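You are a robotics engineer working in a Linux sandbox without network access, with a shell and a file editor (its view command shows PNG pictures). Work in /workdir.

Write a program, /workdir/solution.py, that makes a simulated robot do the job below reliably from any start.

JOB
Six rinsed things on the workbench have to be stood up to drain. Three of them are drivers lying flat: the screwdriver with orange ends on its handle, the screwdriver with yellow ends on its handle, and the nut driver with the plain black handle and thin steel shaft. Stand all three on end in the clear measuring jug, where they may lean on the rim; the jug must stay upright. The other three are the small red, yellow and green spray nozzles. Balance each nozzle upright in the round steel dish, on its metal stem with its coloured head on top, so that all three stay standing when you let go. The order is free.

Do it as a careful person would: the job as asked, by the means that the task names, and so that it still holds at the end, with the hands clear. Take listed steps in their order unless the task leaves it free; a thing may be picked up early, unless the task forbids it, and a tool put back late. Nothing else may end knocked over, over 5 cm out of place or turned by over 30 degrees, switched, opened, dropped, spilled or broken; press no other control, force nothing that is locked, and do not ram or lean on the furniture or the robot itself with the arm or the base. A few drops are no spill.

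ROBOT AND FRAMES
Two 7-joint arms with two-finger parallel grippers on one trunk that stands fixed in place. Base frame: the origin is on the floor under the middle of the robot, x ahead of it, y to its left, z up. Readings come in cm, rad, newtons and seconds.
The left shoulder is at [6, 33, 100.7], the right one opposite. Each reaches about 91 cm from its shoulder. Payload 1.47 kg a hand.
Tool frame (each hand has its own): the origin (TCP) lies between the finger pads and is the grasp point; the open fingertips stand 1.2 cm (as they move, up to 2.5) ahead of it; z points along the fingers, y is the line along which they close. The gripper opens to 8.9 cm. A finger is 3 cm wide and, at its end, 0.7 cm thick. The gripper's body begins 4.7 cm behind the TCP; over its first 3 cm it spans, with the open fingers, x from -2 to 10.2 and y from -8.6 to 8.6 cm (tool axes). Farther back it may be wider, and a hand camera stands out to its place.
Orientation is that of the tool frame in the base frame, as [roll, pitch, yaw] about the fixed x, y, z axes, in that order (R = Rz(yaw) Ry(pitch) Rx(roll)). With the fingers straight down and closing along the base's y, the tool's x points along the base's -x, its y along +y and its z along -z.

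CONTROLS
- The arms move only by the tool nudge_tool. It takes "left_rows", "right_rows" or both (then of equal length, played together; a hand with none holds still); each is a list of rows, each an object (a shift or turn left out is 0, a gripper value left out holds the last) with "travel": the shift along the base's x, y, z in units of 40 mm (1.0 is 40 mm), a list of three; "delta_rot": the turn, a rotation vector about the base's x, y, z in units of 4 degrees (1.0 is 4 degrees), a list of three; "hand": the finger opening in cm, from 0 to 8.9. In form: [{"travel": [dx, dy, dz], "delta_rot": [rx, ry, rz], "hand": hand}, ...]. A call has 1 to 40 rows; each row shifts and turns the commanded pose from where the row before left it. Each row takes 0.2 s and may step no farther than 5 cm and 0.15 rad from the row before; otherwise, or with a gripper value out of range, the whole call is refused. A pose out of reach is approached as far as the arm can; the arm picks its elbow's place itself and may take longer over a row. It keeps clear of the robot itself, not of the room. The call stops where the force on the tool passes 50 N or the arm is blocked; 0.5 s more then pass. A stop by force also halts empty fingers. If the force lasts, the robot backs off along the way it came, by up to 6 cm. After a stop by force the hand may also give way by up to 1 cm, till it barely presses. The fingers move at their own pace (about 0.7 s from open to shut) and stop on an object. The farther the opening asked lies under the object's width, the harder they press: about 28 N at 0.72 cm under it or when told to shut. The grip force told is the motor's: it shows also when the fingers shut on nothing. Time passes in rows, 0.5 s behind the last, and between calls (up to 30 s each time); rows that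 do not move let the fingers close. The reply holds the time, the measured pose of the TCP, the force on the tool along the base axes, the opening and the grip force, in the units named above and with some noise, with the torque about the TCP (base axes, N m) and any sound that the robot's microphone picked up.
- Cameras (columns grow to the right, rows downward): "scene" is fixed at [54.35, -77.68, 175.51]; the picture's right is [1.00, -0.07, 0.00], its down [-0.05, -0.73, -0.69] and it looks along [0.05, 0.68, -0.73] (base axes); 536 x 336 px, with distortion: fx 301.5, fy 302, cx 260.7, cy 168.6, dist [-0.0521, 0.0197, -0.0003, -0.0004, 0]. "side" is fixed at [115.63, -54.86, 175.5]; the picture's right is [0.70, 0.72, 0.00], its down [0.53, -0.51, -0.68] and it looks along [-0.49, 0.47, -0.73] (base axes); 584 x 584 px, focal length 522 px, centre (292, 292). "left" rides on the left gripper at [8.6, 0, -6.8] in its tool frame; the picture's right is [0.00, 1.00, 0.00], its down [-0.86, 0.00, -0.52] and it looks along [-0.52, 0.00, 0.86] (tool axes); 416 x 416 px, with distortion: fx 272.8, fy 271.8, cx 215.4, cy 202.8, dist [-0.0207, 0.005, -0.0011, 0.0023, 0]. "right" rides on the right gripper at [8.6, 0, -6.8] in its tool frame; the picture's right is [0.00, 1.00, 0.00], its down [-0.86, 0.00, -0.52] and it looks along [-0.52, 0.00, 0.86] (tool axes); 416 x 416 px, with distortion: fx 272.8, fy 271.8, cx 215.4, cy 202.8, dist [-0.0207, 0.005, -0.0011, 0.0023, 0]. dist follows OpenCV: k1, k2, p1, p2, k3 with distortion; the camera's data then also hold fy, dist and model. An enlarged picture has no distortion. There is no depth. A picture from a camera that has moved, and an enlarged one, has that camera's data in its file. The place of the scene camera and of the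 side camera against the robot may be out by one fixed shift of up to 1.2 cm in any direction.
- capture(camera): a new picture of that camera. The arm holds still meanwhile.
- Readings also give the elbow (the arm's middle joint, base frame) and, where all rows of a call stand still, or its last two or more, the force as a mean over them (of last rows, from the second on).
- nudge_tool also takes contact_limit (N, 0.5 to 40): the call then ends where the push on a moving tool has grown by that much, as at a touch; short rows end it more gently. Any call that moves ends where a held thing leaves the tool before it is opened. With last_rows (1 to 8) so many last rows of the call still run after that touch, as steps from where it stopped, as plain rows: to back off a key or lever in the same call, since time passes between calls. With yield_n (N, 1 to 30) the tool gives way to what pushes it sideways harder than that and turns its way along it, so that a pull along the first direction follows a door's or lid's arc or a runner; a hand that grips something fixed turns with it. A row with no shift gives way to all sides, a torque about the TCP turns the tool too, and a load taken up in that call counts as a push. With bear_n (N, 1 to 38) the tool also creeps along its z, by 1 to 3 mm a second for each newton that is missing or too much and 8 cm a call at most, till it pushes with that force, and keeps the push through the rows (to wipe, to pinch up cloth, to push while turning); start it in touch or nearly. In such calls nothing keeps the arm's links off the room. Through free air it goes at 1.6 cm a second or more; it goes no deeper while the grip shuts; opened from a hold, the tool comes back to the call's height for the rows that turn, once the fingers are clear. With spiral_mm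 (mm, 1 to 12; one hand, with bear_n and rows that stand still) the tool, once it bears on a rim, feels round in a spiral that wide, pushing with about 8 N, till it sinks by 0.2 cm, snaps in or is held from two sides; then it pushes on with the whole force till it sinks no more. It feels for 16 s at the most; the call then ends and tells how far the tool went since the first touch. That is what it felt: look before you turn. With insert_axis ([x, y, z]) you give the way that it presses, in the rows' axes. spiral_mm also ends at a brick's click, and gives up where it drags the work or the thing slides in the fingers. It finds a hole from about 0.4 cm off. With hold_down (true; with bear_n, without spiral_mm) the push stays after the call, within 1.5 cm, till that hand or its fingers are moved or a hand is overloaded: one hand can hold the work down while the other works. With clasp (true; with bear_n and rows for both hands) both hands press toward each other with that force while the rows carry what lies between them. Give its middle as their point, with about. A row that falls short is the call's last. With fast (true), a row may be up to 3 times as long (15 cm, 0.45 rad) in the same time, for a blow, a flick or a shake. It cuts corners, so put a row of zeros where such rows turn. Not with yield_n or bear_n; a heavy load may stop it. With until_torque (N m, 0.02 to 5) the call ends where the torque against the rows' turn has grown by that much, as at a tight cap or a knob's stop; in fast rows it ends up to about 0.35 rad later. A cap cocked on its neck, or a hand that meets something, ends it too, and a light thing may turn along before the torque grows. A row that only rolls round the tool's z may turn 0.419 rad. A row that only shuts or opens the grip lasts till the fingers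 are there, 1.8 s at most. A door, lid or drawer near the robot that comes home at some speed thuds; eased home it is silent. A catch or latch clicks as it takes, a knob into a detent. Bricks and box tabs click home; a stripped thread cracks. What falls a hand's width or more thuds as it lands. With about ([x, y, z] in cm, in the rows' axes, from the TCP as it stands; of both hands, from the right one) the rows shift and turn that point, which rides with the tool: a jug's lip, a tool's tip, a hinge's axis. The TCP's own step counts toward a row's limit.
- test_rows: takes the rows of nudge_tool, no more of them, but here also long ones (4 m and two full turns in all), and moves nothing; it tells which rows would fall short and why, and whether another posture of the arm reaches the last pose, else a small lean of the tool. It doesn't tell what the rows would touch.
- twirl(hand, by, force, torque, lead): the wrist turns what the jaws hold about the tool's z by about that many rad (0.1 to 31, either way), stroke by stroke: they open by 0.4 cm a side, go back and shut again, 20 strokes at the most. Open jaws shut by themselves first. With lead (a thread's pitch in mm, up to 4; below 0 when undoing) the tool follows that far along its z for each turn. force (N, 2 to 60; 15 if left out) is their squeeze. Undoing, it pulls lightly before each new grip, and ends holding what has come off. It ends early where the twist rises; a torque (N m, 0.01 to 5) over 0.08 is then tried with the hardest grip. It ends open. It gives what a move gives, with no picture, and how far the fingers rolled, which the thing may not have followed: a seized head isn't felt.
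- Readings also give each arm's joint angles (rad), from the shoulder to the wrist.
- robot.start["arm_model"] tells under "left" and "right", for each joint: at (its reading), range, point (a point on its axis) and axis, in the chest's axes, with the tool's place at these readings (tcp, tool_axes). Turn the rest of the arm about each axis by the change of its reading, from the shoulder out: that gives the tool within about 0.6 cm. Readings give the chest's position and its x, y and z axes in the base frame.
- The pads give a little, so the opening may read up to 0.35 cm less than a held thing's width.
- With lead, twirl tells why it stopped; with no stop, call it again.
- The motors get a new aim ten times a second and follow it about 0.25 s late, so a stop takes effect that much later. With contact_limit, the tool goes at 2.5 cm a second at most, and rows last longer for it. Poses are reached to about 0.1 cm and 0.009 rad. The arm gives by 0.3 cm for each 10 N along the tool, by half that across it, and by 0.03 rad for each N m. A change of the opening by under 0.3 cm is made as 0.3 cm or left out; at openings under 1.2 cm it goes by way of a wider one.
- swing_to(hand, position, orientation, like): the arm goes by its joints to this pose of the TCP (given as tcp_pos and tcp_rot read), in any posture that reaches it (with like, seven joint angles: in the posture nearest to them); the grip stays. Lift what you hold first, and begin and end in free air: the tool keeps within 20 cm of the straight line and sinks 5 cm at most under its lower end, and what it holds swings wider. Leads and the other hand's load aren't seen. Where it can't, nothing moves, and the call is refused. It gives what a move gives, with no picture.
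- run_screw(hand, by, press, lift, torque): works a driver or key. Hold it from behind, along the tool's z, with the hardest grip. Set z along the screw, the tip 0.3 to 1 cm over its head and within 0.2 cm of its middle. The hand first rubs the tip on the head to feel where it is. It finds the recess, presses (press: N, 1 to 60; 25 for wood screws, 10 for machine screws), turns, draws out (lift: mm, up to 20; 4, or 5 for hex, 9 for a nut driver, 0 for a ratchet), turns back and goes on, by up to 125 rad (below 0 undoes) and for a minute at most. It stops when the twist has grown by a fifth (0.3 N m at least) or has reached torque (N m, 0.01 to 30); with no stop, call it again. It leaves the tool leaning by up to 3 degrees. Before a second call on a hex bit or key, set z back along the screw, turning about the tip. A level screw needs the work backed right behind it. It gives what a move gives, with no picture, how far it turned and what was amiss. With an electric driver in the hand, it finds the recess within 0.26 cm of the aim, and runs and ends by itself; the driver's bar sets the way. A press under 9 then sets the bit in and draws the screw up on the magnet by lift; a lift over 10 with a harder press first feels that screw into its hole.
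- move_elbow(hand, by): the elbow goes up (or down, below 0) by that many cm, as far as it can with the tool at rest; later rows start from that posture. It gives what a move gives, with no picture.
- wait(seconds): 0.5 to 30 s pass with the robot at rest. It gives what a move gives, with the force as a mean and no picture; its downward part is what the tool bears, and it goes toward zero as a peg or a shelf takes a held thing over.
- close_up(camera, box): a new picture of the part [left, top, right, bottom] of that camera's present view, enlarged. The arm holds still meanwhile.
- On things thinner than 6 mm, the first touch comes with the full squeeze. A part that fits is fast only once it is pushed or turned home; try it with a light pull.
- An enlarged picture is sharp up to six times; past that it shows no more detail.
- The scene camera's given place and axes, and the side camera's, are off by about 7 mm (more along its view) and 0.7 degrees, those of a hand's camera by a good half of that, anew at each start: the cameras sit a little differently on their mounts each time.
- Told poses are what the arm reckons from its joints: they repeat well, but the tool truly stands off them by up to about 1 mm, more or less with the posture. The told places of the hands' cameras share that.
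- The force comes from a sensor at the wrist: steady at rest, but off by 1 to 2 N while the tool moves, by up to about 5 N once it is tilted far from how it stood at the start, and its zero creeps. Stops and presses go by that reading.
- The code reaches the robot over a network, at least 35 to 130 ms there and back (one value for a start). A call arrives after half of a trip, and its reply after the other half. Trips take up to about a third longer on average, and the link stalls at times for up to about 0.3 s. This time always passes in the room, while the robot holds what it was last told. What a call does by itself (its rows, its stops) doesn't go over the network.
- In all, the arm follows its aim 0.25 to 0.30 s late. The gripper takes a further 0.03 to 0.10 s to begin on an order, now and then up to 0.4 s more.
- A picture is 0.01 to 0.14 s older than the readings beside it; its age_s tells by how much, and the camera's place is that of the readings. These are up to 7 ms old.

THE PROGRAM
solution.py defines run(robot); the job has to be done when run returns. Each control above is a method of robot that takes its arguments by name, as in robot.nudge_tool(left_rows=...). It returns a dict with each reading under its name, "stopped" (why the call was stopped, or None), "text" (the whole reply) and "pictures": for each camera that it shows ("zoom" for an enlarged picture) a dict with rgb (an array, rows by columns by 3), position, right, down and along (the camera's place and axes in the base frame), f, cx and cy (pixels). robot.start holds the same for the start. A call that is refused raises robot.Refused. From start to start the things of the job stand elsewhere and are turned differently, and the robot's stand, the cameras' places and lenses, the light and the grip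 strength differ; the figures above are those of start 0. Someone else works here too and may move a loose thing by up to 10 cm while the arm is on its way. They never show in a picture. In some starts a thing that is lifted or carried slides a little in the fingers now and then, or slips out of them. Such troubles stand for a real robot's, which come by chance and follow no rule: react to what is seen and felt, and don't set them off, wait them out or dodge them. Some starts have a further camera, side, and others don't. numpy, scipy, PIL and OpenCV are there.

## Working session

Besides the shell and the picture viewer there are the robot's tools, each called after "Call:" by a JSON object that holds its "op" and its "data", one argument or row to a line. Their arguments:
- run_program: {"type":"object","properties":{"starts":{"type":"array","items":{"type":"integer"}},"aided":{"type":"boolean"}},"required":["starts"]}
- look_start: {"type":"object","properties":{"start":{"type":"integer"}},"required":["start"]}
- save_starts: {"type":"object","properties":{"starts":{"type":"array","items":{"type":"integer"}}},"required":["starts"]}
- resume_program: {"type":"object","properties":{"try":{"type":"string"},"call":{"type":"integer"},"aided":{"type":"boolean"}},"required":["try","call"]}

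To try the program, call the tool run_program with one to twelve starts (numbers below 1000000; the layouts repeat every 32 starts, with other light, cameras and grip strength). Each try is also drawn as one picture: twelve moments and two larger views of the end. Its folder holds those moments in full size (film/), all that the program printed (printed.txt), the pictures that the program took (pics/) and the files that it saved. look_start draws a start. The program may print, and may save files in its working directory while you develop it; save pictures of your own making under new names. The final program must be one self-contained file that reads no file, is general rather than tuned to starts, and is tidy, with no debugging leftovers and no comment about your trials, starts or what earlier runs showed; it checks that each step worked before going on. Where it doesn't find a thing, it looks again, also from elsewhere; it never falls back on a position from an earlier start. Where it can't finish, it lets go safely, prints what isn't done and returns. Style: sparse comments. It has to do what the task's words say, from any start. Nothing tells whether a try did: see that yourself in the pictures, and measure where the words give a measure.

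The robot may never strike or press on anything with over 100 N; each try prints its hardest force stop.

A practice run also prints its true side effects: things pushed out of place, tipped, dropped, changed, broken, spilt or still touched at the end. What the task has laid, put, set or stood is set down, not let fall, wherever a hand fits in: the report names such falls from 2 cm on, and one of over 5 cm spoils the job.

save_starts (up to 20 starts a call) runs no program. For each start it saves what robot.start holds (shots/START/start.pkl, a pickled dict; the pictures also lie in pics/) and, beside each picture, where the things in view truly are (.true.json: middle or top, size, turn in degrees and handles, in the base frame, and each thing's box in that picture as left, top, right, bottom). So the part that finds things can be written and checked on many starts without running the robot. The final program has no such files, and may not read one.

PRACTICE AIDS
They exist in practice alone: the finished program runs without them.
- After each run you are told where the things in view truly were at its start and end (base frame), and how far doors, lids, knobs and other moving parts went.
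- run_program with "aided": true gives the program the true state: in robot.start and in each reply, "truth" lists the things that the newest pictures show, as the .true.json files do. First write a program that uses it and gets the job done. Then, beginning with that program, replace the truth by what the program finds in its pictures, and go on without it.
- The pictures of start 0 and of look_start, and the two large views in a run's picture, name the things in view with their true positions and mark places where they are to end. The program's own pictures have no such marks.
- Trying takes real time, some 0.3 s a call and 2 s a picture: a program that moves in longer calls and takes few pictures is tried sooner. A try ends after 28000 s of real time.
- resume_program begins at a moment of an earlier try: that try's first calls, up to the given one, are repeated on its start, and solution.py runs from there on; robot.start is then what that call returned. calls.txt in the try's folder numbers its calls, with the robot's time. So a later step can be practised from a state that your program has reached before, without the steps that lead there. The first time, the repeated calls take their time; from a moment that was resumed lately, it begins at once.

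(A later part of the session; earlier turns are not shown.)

Call:
{"op": "run_program", "data": {
  "starts": [129,134,135,136,137,138,139,140,141,142,143,144],
  "aided": true
}}

```text
start 129: the program ran to its end; ended at 590 s after 301 calls; force stops 0; side effects: none; picture: runs/023_start129/film.png
truly, at the start (base frame, cm): cross screwdriver middle [65.0, 19.0, 87.5], turned 0.0 degrees; measuring jug middle [63.1, 4.1, 93.2], turned -48.0 degrees; flat screwdriver middle [63.0, 35.5, 87.5], turned -84.0 degrees; nut driver middle [73.1, 39.6, 87.5], turned -86.0 degrees; spray nozzle middle [56.2, -28.8, 87.5], turned -164.0 degrees; steel parts dish middle [59.5, -17.2, 88.1], turned 15.0 degrees; spray nozzle middle [75.4, -47.1, 87.5], turned 67.0 degrees; spray nozzle middle [64.3, -42.2, 87.5], turned -32.0 degrees
truly, at the end (base frame, cm): cross screwdriver middle [64.8, 3.7, 96.6], turned 143.0 degrees; measuring jug middle [63.1, 4.1, 93.2], turned -48.0 degrees; flat screwdriver middle [58.9, 3.3, 96.8], turned 36.0 degrees; nut driver middle [61.9, 9.2, 97.7], turned -87.0 degrees; spray nozzle middle [60.4, -14.3, 88.9], turned -89.0 degrees; steel parts dish middle [59.5, -17.2, 88.1], turned 15.0 degrees; spray nozzle middle [61.6, -18.8, 88.9], turned 35.0 degrees; spray nozzle middle [56.9, -17.8, 88.9], turned -1.0 degrees; coupler sleeve middle [86.8, 26.8, 120.9], slid to -0.0 (shut 0.0, open 0.5)
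truly, parts that move: coupler sleeve slides from 0 (shut) to 5 (open) mm: -0 at the start, -0 to -0 on the way, -0 at the end; on button slides from 0 (shut) to 4 (open) mm: -0 at the start, -0 to -0 on the way, -0 at the end; off button slides from 0 (shut) to 4 (open) mm: -0 at the start, -0 to -0 on the way, -0 at the end; wheel turns from 0 (shut) to 360 (open) degrees: -0 at the start, -0 to -0 on the way, -0 at the end; warning tag turns from 0 (shut) to 80 (open) degrees: -0 at the start, -0 to -0 on the way, -0 at the end; pressure knob turns from 0 (shut) to 330 (open) degrees: 0 at the start, 0 to 0 on the way, 0 at the end; torque setting grip turns from 0 (shut) to 300 (open) degrees: 0 at the start, 0 to 0 on the way, 0 at the end; pliers handle turns from 0 (shut) to 24 (open) degrees: 16 at the start, 16 to 16 on the way, 16 at the end
yellow nozzle: the yellow nozzle was not where it had been
All six things stand.

start 134: the program ran to its end; ended at 576 s after 273 calls; force stops 0; side effects: none; picture: runs/023_start134/film.png
truly, at the start (base frame, cm): cross screwdriver middle [65.2, 28.7, 87.5], turned -180.0 degrees; measuring jug middle [66.2, 10.2, 93.2], turned 153.0 degrees; flat screwdriver middle [65.6, 44.7, 87.5], turned -169.0 degrees; nut driver middle [70.0, 36.0, 87.5], turned 0.0 degrees; spray nozzle middle [60.5, -33.2, 87.5], turned -106.0 degrees; steel parts dish middle [76.0, -13.0, 88.1], turned -114.0 degrees; spray nozzle middle [71.7, -27.8, 87.5], turned -115.0 degrees; spray nozzle middle [60.1, -17.7, 87.5], turned -4.0 degrees
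truly, at the end (base frame, cm): cross screwdriver middle [66.4, 12.7, 96.4], turned -98.0 degrees; measuring jug middle [66.2, 10.2, 93.2], turned 153.0 degrees; flat screwdriver middle [64.5, 7.5, 96.9], turned 53.0 degrees; nut driver middle [71.1, 8.1, 97.7], turned 162.0 degrees; spray nozzle middle [75.2, -15.5, 88.9], turned -30.0 degrees; steel parts dish middle [76.0, -13.0, 88.1], turned -114.0 degrees; spray nozzle middle [73.9, -10.9, 88.9], turned -164.0 degrees; spray nozzle middle [78.7, -12.3, 88.9], turned -4.0 degrees
truly, parts that move: on button slides from 0 (shut) to 4 (open) mm: -0 at the start, -0 to -0 on the way, -0 at the end; off button slides from 0 (shut) to 4 (open) mm: -0 at the start, -0 to -0 on the way, -0 at the end; wheel turns from 0 (shut) to 360 (open) degrees: -0 at the start, -0 to -0 on the way, -0 at the end; coupler sleeve slides from 0 (shut) to 5 (open) mm: -0 at the start, -0 to -0 on the way, -0 at the end; warning tag turns from 0 (shut) to 80 (open) degrees: -0 at the start, -0 to -0 on the way, -0 at the end; pressure knob turns from 0 (shut) to 330 (open) degrees: 0 at the start, 0 to 0 on the way, 0 at the end; torque setting grip turns from 0 (shut) to 300 (open) degrees: 0 at the start, 0 to 0 on the way, 0 at the end; motor fan turns from 0 (shut) to 360 (open) degrees: 0 at the start, 0 to 0 on the way, 0 at the end
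All six things stand.

start 135: the program ran to its end; ended at 716 s after 340 calls; force stops 0; side effects: none; picture: runs/023_start135/film.png
truly, at the start (base frame, cm): cross screwdriver middle [70.0, 19.0, 87.5], turned 0.0 degrees; measuring jug middle [66.5, 1.8, 93.2], turned -155.0 degrees; flat screwdriver middle [70.0, 25.0, 87.5], turned 0.0 degrees; nut driver middle [66.2, 40.3, 87.5], turned 67.0 degrees; spray nozzle middle [72.6, -28.1, 87.5], turned -113.0 degrees; steel parts dish middle [70.0, -17.0, 88.1], turned -90.0 degrees; spray nozzle middle [70.8, -56.6, 87.5], turned -150.0 degrees; spray nozzle middle [61.9, -29.9, 87.5], turned -35.0 degrees
truly, at the end (base frame, cm): cross screwdriver middle [67.3, 5.9, 96.4], turned -91.0 degrees; measuring jug middle [66.5, 1.8, 93.2], turned -155.0 degrees; flat screwdriver middle [64.4, 0.5, 96.8], turned 36.0 degrees; nut driver middle [70.8, 0.7, 97.8], turned 154.0 degrees; spray nozzle middle [72.0, -19.1, 88.9], turned 117.0 degrees; steel parts dish middle [70.0, -17.0, 88.1], turned -90.0 degrees; spray nozzle middle [70.6, -14.5, 88.9], turned -57.0 degrees; spray nozzle middle [67.3, -17.6, 88.9], turned -31.0 degrees
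truly, parts that move: on button slides from 0 (shut) to 4 (open) mm: -0 at the start, -0 to -0 on the way, -0 at the end; off button slides from 0 (shut) to 4 (open) mm: -0 at the start, -0 to -0 on the way, -0 at the end; wheel turns from 0 (shut) to 360 (open) degrees: -0 at the start, -0 to -0 on the way, -0 at the end; coupler sleeve slides from 0 (shut) to 5 (open) mm: -0 at the start, -0 to -0 on the way, -0 at the end; pressure knob turns from 0 (shut) to 330 (open) degrees: 0 at the start, 0 to 0 on the way, 0 at the end; torque setting grip turns from 0 (shut) to 300 (open) degrees: 0 at the start, 0 to 0 on the way, 0 at the end; pliers handle turns from 0 (shut) to 24 (open) degrees: 16 at the start, 16 to 16 on the way, 16 at the end; warning tag turns from 0 (shut) to 80 (open) degrees: -0 at the start, -0 to -0 on the way, -0 at the end
nut driver: the grip missed
green nozzle: it slipped out of the fingers
All six things stand.

start 136: the program ran to its end; ended at 871 s after 375 calls; force stops 0; side effects: none; picture: runs/023_start136/film.png
truly, at the start (base frame, cm): cross screwdriver middle [61.2, 28.9, 87.5], turned 5.0 degrees; measuring jug middle [63.4, 9.2, 93.2], turned -49.0 degrees; flat screwdriver middle [62.9, 44.3, 87.5], turned 13.0 degrees; nut driver middle [65.0, 36.0, 87.5], turned 0.0 degrees; spray nozzle middle [76.4, -17.6, 87.5], turned 116.0 degrees; steel parts dish middle [64.2, -13.8, 88.1], turned -180.0 degrees; spray nozzle middle [56.7, -36.6, 87.5], turned 74.0 degrees; spray nozzle middle [69.1, -41.2, 87.5], turned 54.0 degrees
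truly, at the end (base frame, cm): cross screwdriver middle [62.5, 11.2, 95.1], turned -82.0 degrees; measuring jug middle [63.3, 9.2, 93.2], turned -47.0 degrees; flat screwdriver middle [64.3, 7.8, 97.0], turned 137.0 degrees; nut driver middle [59.5, 12.0, 96.8], turned -69.0 degrees; spray nozzle middle [63.3, -16.9, 88.9], turned -118.0 degrees; steel parts dish middle [64.2, -13.8, 88.1], turned -180.0 degrees; spray nozzle middle [61.8, -12.3, 88.9], turned 35.0 degrees; spray nozzle middle [66.7, -13.0, 88.9], turned 80.0 degrees; coupler sleeve middle [86.8, 31.8, 120.9], slid to -0.0 (shut 0.0, open 0.5)
truly, parts that move: coupler sleeve slides from 0 (shut) to 5 (open) mm: -0 at the start, -0 to -0 on the way, -0 at the end; on button slides from 0 (shut) to 4 (open) mm: -0 at the start, -0 to -0 on the way, -0 at the end; off button slides from 0 (shut) to 4 (open) mm: -0 at the start, -0 to -0 on the way, -0 at the end; wheel turns from 0 (shut) to 360 (open) degrees: -0 at the start, -0 to -0 on the way, -0 at the end; warning tag turns from 0 (shut) to 80 (open) degrees: -0 at the start, -0 to -0 on the way, -0 at the end; pressure knob turns from 0 (shut) to 330 (open) degrees: 0 at the start, 0 to 0 on the way, 0 at the end; torque setting grip turns from 0 (shut) to 300 (open) degrees: 0 at the start, 0 to 0 on the way, 0 at the end; motor fan turns from 0 (shut) to 360 (open) degrees: 0 at the start, 0 to 0 on the way, 0 at the end
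yellow screwdriver: it did not reach the bottom of the jug
All six things stand.

start 137: the program ran to its end; ended at 557 s after 279 calls; force stops 0; side effects: none; picture: runs/023_start137/film.png
truly, at the start (base frame, cm): cross screwdriver middle [65.0, 24.0, 87.5], turned 0.0 degrees; measuring jug middle [65.5, 9.4, 93.2], turned 94.0 degrees; flat screwdriver middle [65.0, 30.0, 87.5], turned 0.0 degrees; nut driver middle [60.8, 43.7, 87.5], turned 37.0 degrees; spray nozzle middle [55.1, -9.9, 87.5], turned 86.0 degrees; steel parts dish middle [65.5, -22.9, 88.1], turned -85.0 degrees; spray nozzle middle [59.2, -45.3, 87.5], turned 147.0 degrees; spray nozzle middle [56.1, -39.6, 87.5], turned 117.0 degrees
truly, at the end (base frame, cm): cross screwdriver middle [62.5, 6.1, 96.4], turned 46.0 degrees; measuring jug middle [65.5, 9.4, 93.2], turned 94.0 degrees; flat screwdriver middle [68.4, 7.0, 97.0], turned 150.0 degrees; nut driver middle [64.8, 11.9, 97.7], turned -88.0 degrees; spray nozzle middle [66.4, -20.3, 88.9], turned 131.0 degrees; steel parts dish middle [65.5, -22.9, 88.1], turned -85.0 degrees; spray nozzle middle [67.3, -25.0, 88.9], turned 110.0 degrees; spray nozzle middle [62.9, -23.4, 88.9], turned 134.0 degrees; coupler sleeve middle [86.8, 31.8, 120.9], slid to -0.0 (shut 0.0, open 0.5)
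truly, parts that move: coupler sleeve slides from 0 (shut) to 5 (open) mm: -0 at the start, -0 to -0 on the way, -0 at the end; wheel turns from 0 (shut) to 360 (open) degrees: -0 at the start, -0 to -0 on the way, -0 at the end; warning tag turns from 0 (shut) to 80 (open) degrees: -0 at the start, -0 to -0 on the way, -0 at the end; motor fan turns from 0 (shut) to 360 (open) degrees: 0 at the start, 0 to 0 on the way, 0 at the end; pressure knob turns from 0 (shut) to 330 (open) degrees: 0 at the start, 0 to 0 on the way, 0 at the end; torque setting grip turns from 0 (shut) to 300 (open) degrees: 0 at the start, 0 to 0 on the way, 0 at the end; on button slides from 0 (shut) to 4 (open) mm: -0 at the start, -0 to -0 on the way, -0 at the end; off button slides from 0 (shut) to 4 (open) mm: -0 at the start, -0 to -0 on the way, -0 at the end
All six things stand.

start 138: the program ran to its end; ended at 595 s after 274 calls; force stops 0; side effects: none; picture: runs/023_start138/film.png
truly, at the start (base frame, cm): cross screwdriver middle [70.0, 24.0, 87.5], turned 0.0 degrees; measuring jug middle [71.0, 10.5, 93.2], turned -90.0 degrees; flat screwdriver middle [69.1, 36.3, 87.5], turned -155.0 degrees; nut driver middle [70.4, 50.2, 87.5], turned 3.0 degrees; spray nozzle middle [70.9, -22.8, 87.5], turned 0.0 degrees; steel parts dish middle [76.1, -9.4, 88.1], turned -29.0 degrees; spray nozzle middle [63.3, -45.3, 87.5], turned 119.0 degrees; spray nozzle middle [64.0, -36.9, 87.5], turned 79.0 degrees
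truly, at the end (base frame, cm): cross screwdriver middle [73.7, 11.2, 96.5], turned 167.0 degrees; measuring jug middle [71.0, 10.5, 93.2], turned -90.0 degrees; flat screwdriver middle [68.3, 9.7, 96.9], turned 56.0 degrees; nut driver middle [70.2, 16.5, 97.6], turned -84.0 degrees; spray nozzle middle [74.1, -7.5, 88.9], turned -51.0 degrees; steel parts dish middle [76.1, -9.4, 88.1], turned -29.0 degrees; spray nozzle middle [75.6, -12.5, 88.9], turned -150.0 degrees; spray nozzle middle [78.7, -8.7, 88.9], turned 101.0 degrees
truly, parts that move: on button slides from 0 (shut) to 4 (open) mm: -0 at the start, -0 to -0 on the way, -0 at the end; off button slides from 0 (shut) to 4 (open) mm: -0 at the start, -0 to -0 on the way, -0 at the end; wheel turns from 0 (shut) to 360 (open) degrees: -0 at the start, -0 to -0 on the way, -0 at the end; coupler sleeve slides from 0 (shut) to 5 (open) mm: -0 at the start, -0 to -0 on the way, -0 at the end; warning tag turns from 0 (shut) to 80 (open) degrees: -0 at the start, -0 to -0 on the way, -0 at the end; pressure knob turns from 0 (shut) to 330 (open) degrees: 0 at the start, 0 to 0 on the way, 0 at the end; torque setting grip turns from 0 (shut) to 300 (open) degrees: 0 at the start, 0 to 0 on the way, 0 at the end
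All six things stand.

start 139: the program ran to its end; ended at 2023 s after 983 calls; force stops 0; side effects: nozzle red tipped; nozzle green tipped; picture: runs/023_start139/film.png
truly, at the start (base frame, cm): cross screwdriver middle [75.0, 29.0, 87.5], turned 0.0 degrees; measuring jug middle [78.1, 12.1, 93.2], turned 85.0 degrees; flat screwdriver middle [75.0, 35.0, 87.5], turned 0.0 degrees; nut driver middle [77.6, 48.8, 87.5], turned 3.0 degrees; spray nozzle middle [84.6, -38.1, 87.5], turned -174.0 degrees; steel parts dish middle [77.6, -22.8, 88.1], turned 93.0 degrees; spray nozzle middle [65.3, -27.8, 87.5], turned -38.0 degrees; spray nozzle middle [74.2, -43.4, 87.5], turned -143.0 degrees
truly, at the end (base frame, cm): cross screwdriver middle [80.5, 9.3, 96.5], turned 161.0 degrees; measuring jug middle [78.1, 12.1, 93.2], turned 85.0 degrees; flat screwdriver middle [77.8, 14.0, 96.8], turned -105.0 degrees; nut driver middle [74.9, 8.7, 97.7], turned 24.0 degrees; spray nozzle middle [77.7, -36.2, 86.9], turned -113.0 degrees; steel parts dish middle [77.6, -22.8, 88.1], turned 93.0 degrees; spray nozzle middle [65.1, -27.7, 87.5], turned -38.0 degrees; spray nozzle middle [73.3, -40.9, 87.5], turned 2.0 degrees
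truly, parts that move: on button slides from 0 (shut) to 4 (open) mm: -0 at the start, -0 to -0 on the way, -0 at the end; off button slides from 0 (shut) to 4 (open) mm: -0 at the start, -0 to -0 on the way, -0 at the end; wheel turns from 0 (shut) to 360 (open) degrees: -0 at the start, -0 to -0 on the way, -0 at the end; warning tag turns from 0 (shut) to 80 (open) degrees: -0 at the start, -0 to -0 on the way, -0 at the end; coupler sleeve slides from 0 (shut) to 5 (open) mm: -0 at the start, -0 to -0 on the way, -0 at the end; pressure knob turns from 0 (shut) to 330 (open) degrees: 0 at the start, 0 to 0 on the way, 0 at the end; torque setting grip turns from 0 (shut) to 300 (open) degrees: 0 at the start, 0 to 0 on the way, 0 at the end; motor fan turns from 0 (shut) to 360 (open) degrees: 0 at the start, 0 to 0 on the way, 0 at the end
red nozzle: the grip missed
red nozzle: the grip missed
red nozzle: the grip missed
yellow nozzle: it did not reach the bottom of the dish
yellow nozzle: it did not reach the bottom of the dish
yellow nozzle: it did not reach the bottom of the dish
green nozzle: the green nozzle was not found
red nozzle: the grip missed
red nozzle: the grip missed
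red nozzle: the grip missed
yellow nozzle: it did not reach the bottom of the dish
yellow nozzle: it did not reach the bottom of the dish
yellow nozzle: it did not reach the bottom of the dish
green nozzle: the green nozzle was not found
red nozzle: the grip missed
red nozzle: the grip missed
red nozzle: the grip missed
yellow nozzle: it did not reach the bottom of the dish
yellow nozzle: it did not reach the bottom of the dish
yellow nozzle: it did not reach the bottom of the dish
green nozzle: the green nozzle was not found
Not done: red nozzle, yellow nozzle, green nozzle

start 140: the program ran to its end; ended at 607 s after 292 calls; force stops 0; side effects: none; picture: runs/023_start140/film.png
truly, at the start (base frame, cm): cross screwdriver middle [62.1, 16.4, 87.5], turned 88.0 degrees; measuring jug middle [78.3, 4.9, 93.2], turned 179.0 degrees; flat screwdriver middle [68.3, 32.7, 87.5], turned 180.0 degrees; nut driver middle [69.1, 42.0, 87.5], turned 2.0 degrees; spray nozzle middle [60.8, -47.7, 87.5], turned 28.0 degrees; steel parts dish middle [69.2, -15.4, 88.1], turned 92.0 degrees; spray nozzle middle [71.5, -29.4, 87.5], turned 131.0 degrees; spray nozzle middle [73.9, -42.0, 87.5], turned 126.0 degrees
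truly, at the end (base frame, cm): cross screwdriver middle [76.1, 5.3, 96.4], turned 7.0 degrees; measuring jug middle [78.3, 4.9, 93.2], turned 179.0 degrees; flat screwdriver middle [80.5, 1.6, 97.0], turned 122.0 degrees; nut driver middle [80.7, 8.5, 97.7], turned -121.0 degrees; spray nozzle middle [69.6, -12.5, 88.9], turned 119.0 degrees; steel parts dish middle [69.2, -15.4, 88.1], turned 92.0 degrees; spray nozzle middle [70.9, -17.3, 88.9], turned 84.0 degrees; spray nozzle middle [66.3, -16.2, 88.9], turned 149.0 degrees
truly, parts that move: on button slides from 0 (shut) to 4 (open) mm: -0 at the start, -0 to -0 on the way, -0 at the end; wheel turns from 0 (shut) to 360 (open) degrees: -0 at the start, -0 to -0 on the way, -0 at the end; coupler sleeve slides from 0 (shut) to 5 (open) mm: -0 at the start, -0 to -0 on the way, -0 at the end; warning tag turns from 0 (shut) to 80 (open) degrees: -0 at the start, -0 to -0 on the way, -0 at the end; pressure knob turns from 0 (shut) to 330 (open) degrees: 0 at the start, 0 to 0 on the way, 0 at the end; torque setting grip turns from 0 (shut) to 300 (open) degrees: 0 at the start, 0 to 0 on the way, 0 at the end; off button slides from 0 (shut) to 4 (open) mm: -0 at the start, -0 to -0 on the way, -0 at the end; motor fan turns from 0 (shut) to 360 (open) degrees: 0 at the start, 0 to 0 on the way, 0 at the end
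yellow screwdriver: the fingers met something on the way down
All six things stand.

start 141: the program ran to its end; ended at 769 s after 359 calls; force stops 0; side effects: none; picture: runs/023_start141/film.png
truly, at the start (base frame, cm): cross screwdriver middle [72.0, 24.9, 87.5], turned -17.0 degrees; measuring jug middle [73.6, 4.1, 93.2], turned -9.0 degrees; flat screwdriver middle [72.2, 46.3, 87.5], turned -6.0 degrees; nut driver middle [72.0, 36.8, 87.5], turned -10.0 degrees; spray nozzle middle [65.4, -35.0, 87.5], turned 10.0 degrees; steel parts dish middle [74.9, -14.7, 88.1], turned 176.0 degrees; spray nozzle middle [80.5, -49.5, 87.5], turned 87.0 degrees; spray nozzle middle [72.4, -58.0, 87.5], turned 7.0 degrees
truly, at the end (base frame, cm): cross screwdriver middle [71.2, 7.5, 96.3], turned -99.0 degrees; measuring jug middle [73.6, 4.0, 93.2], turned -9.0 degrees; flat screwdriver middle [69.1, 2.1, 96.9], turned 46.0 degrees; nut driver middle [75.2, 2.6, 97.8], turned 159.0 degrees; spray nozzle middle [75.3, -11.9, 88.9], turned 91.0 degrees; steel parts dish middle [74.9, -14.7, 88.1], turned 176.0 degrees; spray nozzle middle [76.8, -16.8, 88.9], turned 55.0 degrees; spray nozzle middle [72.3, -16.0, 88.9], turned 31.0 degrees
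truly, parts that move: on button slides from 0 (shut) to 4 (open) mm: -0 at the start, -0 to -0 on the way, -0 at the end; off button slides from 0 (shut) to 4 (open) mm: -0 at the start, -0 to -0 on the way, -0 at the end; wheel turns from 0 (shut) to 360 (open) degrees: -0 at the start, -0 to -0 on the way, -0 at the end; warning tag turns from 0 (shut) to 80 (open) degrees: -0 at the start, -0 to -0 on the way, -0 at the end; coupler sleeve slides from 0 (shut) to 5 (open) mm: -0 at the start, -0 to -0 on the way, -0 at the end; pressure knob turns from 0 (shut) to 330 (open) degrees: 0 at the start, 0 to 0 on the way, 0 at the end; torque setting grip turns from 0 (shut) to 300 (open) degrees: 0 at the start, 0 to 0 on the way, 0 at the end; motor fan turns from 0 (shut) to 360 (open) degrees: 0 at the start, 0 to 0 on the way, 0 at the end
green nozzle: the grip missed
All six things stand.

start 142: the program ran to its end; ended at 651 s after 302 calls; force stops 0; side effects: none; picture: runs/023_start142/film.png
truly, at the start (base frame, cm): cross screwdriver middle [65.0, 24.0, 87.5], turned 0.0 degrees; measuring jug middle [64.2, 7.8, 93.2], turned 176.0 degrees; flat screwdriver middle [65.0, 30.0, 87.5], turned 0.0 degrees; nut driver middle [66.7, 50.3, 87.5], turned 166.0 degrees; spray nozzle middle [58.1, -28.6, 87.5], turned -70.0 degrees; steel parts dish middle [69.2, -13.5, 88.1], turned 29.0 degrees; spray nozzle middle [55.4, -45.0, 87.5], turned 73.0 degrees; spray nozzle middle [58.2, -50.0, 87.5], turned -119.0 degrees
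truly, at the end (base frame, cm): cross screwdriver middle [68.3, 6.5, 96.4], turned 152.0 degrees; measuring jug middle [64.2, 7.8, 93.2], turned 176.0 degrees; flat screwdriver middle [64.7, 11.3, 96.9], turned -97.0 degrees; nut driver middle [62.5, 6.0, 97.8], turned 29.0 degrees; spray nozzle middle [68.5, -17.0, 88.9], turned -148.0 degrees; steel parts dish middle [69.2, -13.5, 88.1], turned 29.0 degrees; spray nozzle middle [67.1, -11.6, 88.9], turned 59.0 degrees; spray nozzle middle [71.8, -12.6, 88.9], turned -84.0 degrees; coupler sleeve middle [86.8, 31.8, 120.9], slid to -0.0 (shut 0.0, open 0.5)
truly, parts that move: coupler sleeve slides from 0 (shut) to 5 (open) mm: -0 at the start, -0 to -0 on the way, -0 at the end; on button slides from 0 (shut) to 4 (open) mm: -0 at the start, -0 to -0 on the way, -0 at the end; wheel turns from 0 (shut) to 360 (open) degrees: -0 at the start, -0 to -0 on the way, -0 at the end; warning tag turns from 0 (shut) to 80 (open) degrees: -0 at the start, -0 to -0 on the way, -0 at the end; pressure knob turns from 0 (shut) to 330 (open) degrees: 0 at the start, 0 to 0 on the way, 0 at the end; torque setting grip turns from 0 (shut) to 300 (open) degrees: 0 at the start, 0 to 0 on the way, 0 at the end; off button slides from 0 (shut) to 4 (open) mm: -0 at the start, -0 to -0 on the way, -0 at the end; motor fan turns from 0 (shut) to 360 (open) degrees: 0 at the start, 0 to 0 on the way, 0 at the end
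red nozzle: it slipped out of the fingers
All six things stand.

start 143: the program ran to its end; ended at 1573 s after 651 calls; force stops 0; side effects: jug was pushed out of place; picture: runs/023_start143/film.png
truly, at the start (base frame, cm): cross screwdriver middle [65.0, 29.0, 87.5], turned 0.0 degrees; measuring jug middle [66.5, 11.5, 93.2], turned -123.0 degrees; flat screwdriver middle [65.0, 35.0, 87.5], turned 0.0 degrees; nut driver middle [63.2, 48.7, 87.5], turned -151.0 degrees; spray nozzle middle [74.0, -12.7, 87.5], turned -55.0 degrees; steel parts dish middle [58.6, -9.3, 88.1], turned -172.0 degrees; spray nozzle middle [54.8, -37.8, 87.5], turned 158.0 degrees; spray nozzle middle [61.6, -48.8, 87.5], turned 54.0 degrees
truly, at the end (base frame, cm): cross screwdriver middle [70.0, 5.6, 95.4], turned -83.0 degrees; measuring jug middle [67.8, 4.7, 93.2], turned -164.0 degrees; flat screwdriver middle [70.7, 2.2, 97.0], turned 130.0 degrees; nut driver middle [67.2, 5.6, 96.6], turned -13.0 degrees; spray nozzle middle [58.5, -11.9, 88.9], turned 12.0 degrees; steel parts dish middle [58.6, -9.3, 88.1], turned -172.0 degrees; spray nozzle middle [56.6, -7.7, 88.9], turned 128.0 degrees; spray nozzle middle [61.3, -8.0, 88.9], turned 94.0 degrees; coupler sleeve middle [86.8, 36.8, 120.9], slid to -0.0 (shut 0.0, open 0.5)
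truly, parts that move: coupler sleeve slides from 0 (shut) to 5 (open) mm: -0 at the start, -0 to -0 on the way, -0 at the end; on button slides from 0 (shut) to 4 (open) mm: -0 at the start, -0 to -0 on the way, -0 at the end; off button slides from 0 (shut) to 4 (open) mm: -0 at the start, -0 to -0 on the way, -0 at the end; wheel turns from 0 (shut) to 360 (open) degrees: -0 at the start, -0 to -0 on the way, -0 at the end; warning tag turns from 0 (shut) to 80 (open) degrees: -0 at the start, -0 to -0 on the way, -0 at the end; motor fan turns from 0 (shut) to 360 (open) degrees: 0 at the start, 0 to 0 on the way, 0 at the end; pressure knob turns from 0 (shut) to 330 (open) degrees: 0 at the start, 0 to 0 on the way, 0 at the end; torque setting grip turns from 0 (shut) to 300 (open) degrees: 0 at the start, 0 to 0 on the way, 0 at the end
orange screwdriver: the orange screwdriver was not where it had been
nut driver: the grip missed
yellow screwdriver: it did not reach the bottom of the jug
yellow screwdriver: it does not fit in as it is held
yellow screwdriver: it does not fit in as it is held
yellow screwdriver: it does not fit in as it is held
All six things stand.

start 144: the program ran to its end; ended at 645 s after 295 calls; force stops 0; side effects: none; picture: runs/023_start144/film.png
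truly, at the start (base frame, cm): cross screwdriver middle [70.0, 24.0, 87.5], turned 0.0 degrees; measuring jug middle [66.9, 9.3, 93.2], turned 7.0 degrees; flat screwdriver middle [70.0, 30.0, 87.5], turned 0.0 degrees; nut driver middle [69.2, 44.5, 87.5], turned 178.0 degrees; spray nozzle middle [63.1, -41.8, 87.5], turned -29.0 degrees; steel parts dish middle [75.8, -9.8, 88.1], turned -118.0 degrees; spray nozzle middle [77.2, -43.4, 87.5], turned 21.0 degrees; spray nozzle middle [65.5, -23.3, 87.5], turned -25.0 degrees
truly, at the end (base frame, cm): cross screwdriver middle [68.0, 7.9, 96.5], turned 158.0 degrees; measuring jug middle [66.9, 9.3, 93.2], turned 7.0 degrees; flat screwdriver middle [64.9, 12.7, 96.9], turned -99.0 degrees; nut driver middle [62.5, 6.7, 97.7], turned 50.0 degrees; spray nozzle middle [75.1, -12.3, 88.9], turned 59.0 degrees; steel parts dish middle [75.8, -9.8, 88.1], turned -118.0 degrees; spray nozzle middle [73.5, -7.9, 88.9], turned -12.0 degrees; spray nozzle middle [78.3, -8.9, 88.9], turned -16.0 degrees
truly, parts that move: on button slides from 0 (shut) to 4 (open) mm: -0 at the start, -0 to -0 on the way, -0 at the end; off button slides from 0 (shut) to 4 (open) mm: -0 at the start, -0 to -0 on the way, -0 at the end; wheel turns from 0 (shut) to 360 (open) degrees: -0 at the start, -0 to -0 on the way, -0 at the end; coupler sleeve slides from 0 (shut) to 5 (open) mm: -0 at the start, -0 to -0 on the way, -0 at the end; warning tag turns from 0 (shut) to 80 (open) degrees: -0 at the start, -0 to -0 on the way, -0 at the end; pressure knob turns from 0 (shut) to 330 (open) degrees: 0 at the start, 0 to 0 on the way, 0 at the end; torque setting grip turns from 0 (shut) to 300 (open) degrees: 0 at the start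, 0 to 0 on the way, 0 at the end
orange screwdriver: the grip missed
All six things stand.
```

```bash
cd /workdir; ls; ls dev; wc -l dev/*.py; ls runs | tail -30
```

```text
dev
m.png
pics
runs
shots
solution.py
start0
tl.py
arm.py
base0.py
build.py
data.py
devlog.py
exp1.py
exp2.py
exp3.py
find.py
held.py
job.py
kin.py
ls.py
mont.py
nz.sh
offline.py
ortho.py
plan.py
pv.py
rec.py
scene.py
sl.sh
sum.sh
survey.py
t2.py
t_kin.py
t_noz.py
view.py
   208 dev/arm.py
    53 dev/base0.py
    13 dev/build.py
    21 dev/data.py
    36 dev/devlog.py
    91 dev/exp1.py
    27 dev/exp2.py
    29 dev/exp3.py
   366 dev/find.py
    13 dev/held.py
   310 dev/job.py
   121 dev/kin.py
     3 dev/ls.py
    10 dev/mont.py
    55 dev/offline.py
    36 dev/ortho.py
   261 dev/plan.py
    13 dev/pv.py
    28 dev/rec.py
    75 dev/scene.py
   267 dev/survey.py
    16 dev/t2.py
    23 dev/t_kin.py
    34 dev/t_noz.py
   115 dev/view.py
  2224 total
021_start117
021_start118
021_start119
021_start120
021_start121
021_start122
022_start102
022_start123
022_start124
022_start125
022_start126
022_start127
022_start128
022_start129
022_start132
022_start133
022_start98
022_start99
023_start129
023_start134
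023_start135
023_start136
023_start137
023_start138
023_start139
023_start140
023_start141
023_start142
023_start143
023_start144
```

```bash
cd /workdir; head -c 7000 runs/023_start139/log.txt; echo; cat runs/023_start139/printed.txt | head -30
```

```text
   0.0 #0 == prepare
   5.9 #1   l nudge [ 44.02  37.05 126.01] w 8.89 g 0.1 F [ 0.1 -0.2 -0.2] T [ 7.  0. -1.]  
   5.9 #1    TRUE cross screwdriver [75.  29.  87.5] 0.0 0
   5.9 #1    TRUE measuring jug [78.1 12.1 93.2] 85.0 0
   5.9 #1    TRUE flat screwdriver [75.  35.  87.5] 0.0 0
   5.9 #1    TRUE nut driver [77.6 48.8 87.5] 3.0 0
   5.9 #1    TRUE spray nozzle [ 84.6 -38.1  87.5] -174.0 0
   5.9 #1    TRUE steel parts dish [ 77.6 -22.8  88.1] 93.0 0
   5.9 #1    TRUE spray nozzle [ 65.3 -27.8  87.5] -38.0 0
   5.9 #1    TRUE spray nozzle [ 74.2 -43.4  87.5] -143.0 0
   5.9 #1    off 0.01 [-0.15 -0.79 -0.01  2.2   0.13  0.96 -0.19]
   7.0 #3 mount [-0.27  0.05  0.17  0.14]
  14.7 #6   r nudge [ 44.   -36.95 126.01] w 8.89 g 0.2 F [0.4 0.2 0.2] T [-3.  6. -3.]  
  14.7 #6    off 0.23 [-0.15 -0.79 -0.01  2.2   0.13  0.96 -0.19]
  15.9 #8 mount [ 0.04 -0.39 -0.01  0.15]
  17.5 #10 route 1 1.7
  22.5 #11   l nudge [ 65.59   4.23 122.31] w 8.89 g 0.0 F [0.1 0.  0. ] T [ 2.  2. -3.]  
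  22.5 #11    off 0.31 [ 0.45  0.49 -0.    0.79  0.    1.43  0.  ]
  23.6 #13 route 1 0.6
  25.9 #14   l nudge [ 67.81  25.19 122.65] w 8.89 g 0.1 F [ 0.1 -0.2  0.4] T [ 6.  3. -1.]  
  25.9 #14    off 0.18 [ 0.15  0.41 -0.01  0.85 -0.05  1.54  0.14]
  27.0 #16 route 1 0.6
  30.2 #17   l nudge [ 68.01  48.67 122.65] w 8.89 g 0.1 F [0.1 0.4 0.3] T [-4.  1. -4.]  
  30.2 #17    off 0.07 [-0.25  0.54  0.    0.65  0.    1.61  0.  ]
  31.3 #19 route 1 1.9
  34.2 #20   l nudge [ 43.96  37.04 125.98] w 8.89 g 0.0 F [-0.1 -0.3  0.5] T [7. 5. 0.]  
  34.2 #20    off 0.11 [-0.15 -0.79 -0.01  2.2   0.13  0.96 -0.19]
  34.2 #20 route 1 1.7
  37.7 #21   r nudge [ 67.99 -24.85 122.59] w 8.89 g 0.1 F [-0.1  0.   0. ] T [-1. -1. -1.]  
  37.7 #21    off 0.01 [ 0.16  0.42 -0.01  0.83 -0.05  1.54  0.14]
  38.8 #23 route 1 0.7
  41.9 #24   r nudge [ 68.17 -48.35 122.72] w 8.89 g 0.0 F [0.2 0.  0.1] T [ 0.  3. -1.]  
  41.9 #24    off 0.09 [-0.24  0.54  0.    0.65 -0.    1.6   0.  ]
  43.0 #26 top 86.94 0.37133202
  43.0 #26 saw {'nut': ([76.7, 48.0, 0.4], 1.18), 'jug': ([77.3, 10.0, 80.9], 0.58), 'dis': ([77.2, -22.3], 0.77), 'ora': ([74.9, 28.7, -1.1], 0.89), 'yel': ([74.7, 35.2, 0.7], 0.88)}
  43.0 #26 saw red nozzle [ 84.31 -37.71  89.46] 4
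  43.0 #26 saw yellow nozzle [ 65.4  -27.67  89.46] 4
  43.0 #26 saw green nozzle [ 74.14 -43.55  89.46] 4
  43.0 #26 route 1 0.7
  63.6 #27   r nudge [ 78.52 -30.75 106.17] w 8.89 g 0.1 F [ 0.1 -0.3  0.4] T [3. 3. 0.]  
  63.6 #27    off 0.02 [ 0.04  0.68 -0.    0.93 -0.01  1.19  0.03]
  64.7 #29 route 1 0.5
  66.8 #30   r nudge [ 78.54 -44.78 106.12] w 8.89 g 0.0 F [ 0.  -0.1  0. ] T [1. 0. 0.]  
  66.8 #30    off 0.03 [-0.19  0.76  0.02  0.8   0.05  1.25 -0.19]
  67.9 #32 saw {'dis': ([77.0, -24.3], 0.29)}
  67.9 #32 head red nozzle [ 84.5  -38.05  88.48] 0.0
  67.9 #32 head red nozzle [ 84.5  -38.05  88.48] 0.0
  67.9 #32 head red nozzle [ 84.5  -38.05  88.48] 0.0
  67.9 #32 head red nozzle [ 84.5  -38.05  88.48] 0.0
  67.9 #32 route 1 1.4
  71.7 #33   r nudge [ 59.69 -20.75 106.1 ] w 8.89 g 0.1 F [0.  0.1 0.2] T [-2.  1. -1.]  
  71.7 #33    off 0.07 [ 0.26 -0.02 -0.01  1.91 -0.11  0.92  0.3 ]
  72.8 #35 route 1 0.7
  74.8 #36   r nudge [ 59.68 -34.7  106.06] w 8.89 g 0.0 F [ 0.2  0.2 -0.1] T [-2.  2. -2.]  
  74.8 #36    off 0.09 [-0.04 -0.07  0.    1.97  0.02  0.9  -0.05]
  75.9 #38 saw {'dis': ([77.4, -23.1], 0.66)}
  75.9 #38 head yellow nozzle [ 65.21 -27.77  88.55] 0.01
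  75.9 #38 head yellow nozzle [ 65.21 -27.77  88.55] 0.01
  75.9 #38 head yellow nozzle [ 65.21 -27.77  88.55] 0.01
  75.9 #38 head yellow nozzle [ 65.21 -27.77  88.55] 0.01
  75.9 #38 route 1 0.7
  78.7 #39   r nudge [ 68.23 -36.6  106.17] w 8.89 g 0.0 F [0.  0.  0.1] T [ 0.  1. -1.]  
  78.7 #39    off 0.11 [-0.07  0.23  0.    1.6   0.03  0.96 -0.08]
  79.9 #41 route 1 0.6
  81.8 #42   r nudge [ 68.44 -50.49 106.14] w 8.89 g 0.0 F [-0.2  0.1  0.2] T [-3. -3. -2.]  
  81.8 #42    off 0.17 [-0.32  0.33  0.02  1.46  0.11  1.02 -0.35]
  82.9 #44 saw {'dis': ([70.8, -61.3], 0.16)}
  82.9 #44 head red nozzle [ 84.5  -38.03  88.47] 0.0
  82.9 #44 head red nozzle [ 84.5  -38.03  88.47] 0.0
  82.9 #44 head red nozzle [ 84.5  -38.03  88.47] 0.0
  82.9 #44 head red nozzle [ 84.5  -38.03  88.47] 0.0
  82.9 #44 head green nozzle [ 74.12 -43.36  88.51] 0.0
  82.9 #44 head green nozzle [ 74.12 -43.36  88.51] 0.0
  82.9 #44 head green nozzle [ 74.12 -43.36  88.51] 0.0
  82.9 #44 head green nozzle [ 74.12 -43.36  88.51] 0.0
  82.9 #44 bench 86.94 62.94 0.1
  82.9 #44 saw {'nut': ([76.7, 48.0, 0.4], 1.18), 'jug': ([77.3, 10.0, 80.9], 0.58), 'dis': ([77.2, -22.3], 1.16), 'ora': ([74.9, 28.7, -1.1], 0.89), 'yel': ([74.7, 35.2, 0.7], 0.88)}
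  82.9 #44 order ['orange screwdriver', 'yellow screwdriver', 'nut driver', 'red nozzle', 'yellow nozzle', 'green nozzle']
  82.9 #44 == locate jug
  82.9 #44 route 1 1.4
  98.0 #45   r nudge [ 44.02 -36.97 125.92] w 8.89 g 0.0 F [0.2 0.1 0.1] T [-2.  5. -2.]  
  98.0 #45    off 0.04 [-0.15 -0.79 -0.01  2.2   0.13  0.96 -0.19]
  98.0 #45 route 1 1.6
 102.0 #46   l nudge [ 68.98  11.33 121.58] w 8.89 g 0.1 F [0.2 0.4 0.2] T [-3.  3. -5.]  
 102.0 #46    off 0.44 [ 0.41  0.46 -0.03  0.87 -0.16  1.37  0.39]
 103.1 #48 saw {'ora': ([74.8, 28.2, -0.8], 0.88), 'yel': ([74.7, 33.9, -1.5], 0.74), 'jug': ([77.5, 10.4, 15.3], 0.6)}
 103.1 #48 route 1 0.8
 106.9 #49   l nudge [ 65.81   4.   123.03] w 8.89 g 0.1 F [ 0.2  0.1 -0.2] T [ 0.  2. -4.]  
 106.9 #49    off 0.5 [0.45 0.56 0.   0.65 0.   1.5  0.  ]
 108.0 #51 route 1 0.8
 110.3 #52   l nudge [ 68.18  25.1  123.6 ] w 8.89 g 0.1 F [ 0.4 -0.1 -0.1] T [ 4.  4. -2.]  
 110.3 #52    off 0.39 [ 0.15  0.48 -0.01  0.7  -0.05  1.61  0.14]
 111.4 #54 route 1 0.8
 113.9 #55   l nudge [ 64.98  49.08 123.18] w 8.89 g 0.0 F [0.  0.2 0. ] T [-1.  1. -4.]  
 113.9 #55    off 0.38 [-0.33  0.25  0.01  1.1   0.13  1.37 -0.31]
 115.1 #57 route 1 1.4
 117.9 #58   l nudge [ 44.08  37.03 126.02] w 8.89 g 0.0 F [0.3 0.2 0. ] T [ 2.  4. -7.]  
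 117.9 #58    off 0.34 [-0.15 -0.79 -0.01  2.2   0.13  0.96 -0.19]
 117.9 #58 route 1 1.8
 121.3 #59   r nudge [ 68.19 -24.87 123.69] w 8.89 g 0.0 F [-0.1  0.2  0.2] T [-3.  0. -2.]  
 121.3 #59    off 0.15 [ 0.15  0.5  -0.01  0.68 -0.04  1.62  0.13]
 122.4 #61 route 1 0.8
 125.1 #62   r nudge [ 65.24 -49.04 123.14] w 8.89 g 0.0 F [-0.2  0.1  0. ] T [-2. -2. -2.]  
 125.1 #62    off 0.05 [-0.32  0.26  0.01  1.1   0.13  1.37 -0.31]
 126.2 #64 saw {'nut': ([77.0, 47.7, 3.2], 1.16), 'jug': ([77.6, 11.2, 86.9], 0.61), 'dis': ([77.2, -22.3], 1.22), 'ora': ([74.9, 28.7, -0.9], 0.87), 'yel': ([74.7, 34.5, -0.8], 0.85)}
 126.2 #64 route 1 1.4
 140.7 #65   r nudge [ 43.93 -37.03 125.95] w 8.89 g 0.0 F [-0.1  0.2 -0.1] T [-2. -1. -3.]  
 140.7 #65    off 0.15 [-0.15 -0.79 -0.01  2.2   0.13  0.96 -0.19]
 140.7 #65 route 1 1.6
 144.2 #66   l nudge [ 69.19  12.28 121.41] w 8.89 g 0.1 F [ 0.2  0.2 -0.5] T [-2.  1. -5.]  
 144.2 #66    off 0.6 [ 0.39  0.45 -0.03  0.89 -0.16  1.35  0.37]
 145.3 #68 saw {'ora': ([74.9, 28.2, -1.4
red nozzle: the grip missed
red nozzle: the grip missed
red nozzle: the grip missed
yellow nozzle: it did not reach the bottom of the dish
yellow nozzle: it did not reach the bottom of the dish
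yellow nozzle: it did not reach the bottom of the dish
green nozzle: the green nozzle was not found
red nozzle: the grip missed
red nozzle: the grip missed
red nozzle: the grip missed
yellow nozzle: it did not reach the bottom of the dish
yellow nozzle: it did not reach the bottom of the dish
yellow nozzle: it did not reach the bottom of the dish
green nozzle: the green nozzle was not found
red nozzle: the grip missed
red nozzle: the grip missed
red nozzle: the grip missed
yellow nozzle: it did not reach the bottom of the dish
yellow nozzle: it did not reach the bottom of the dish
yellow nozzle: it did not reach the bottom of the dish
green nozzle: the green nozzle was not found
Not done: red nozzle, yellow nozzle, green nozzle
```

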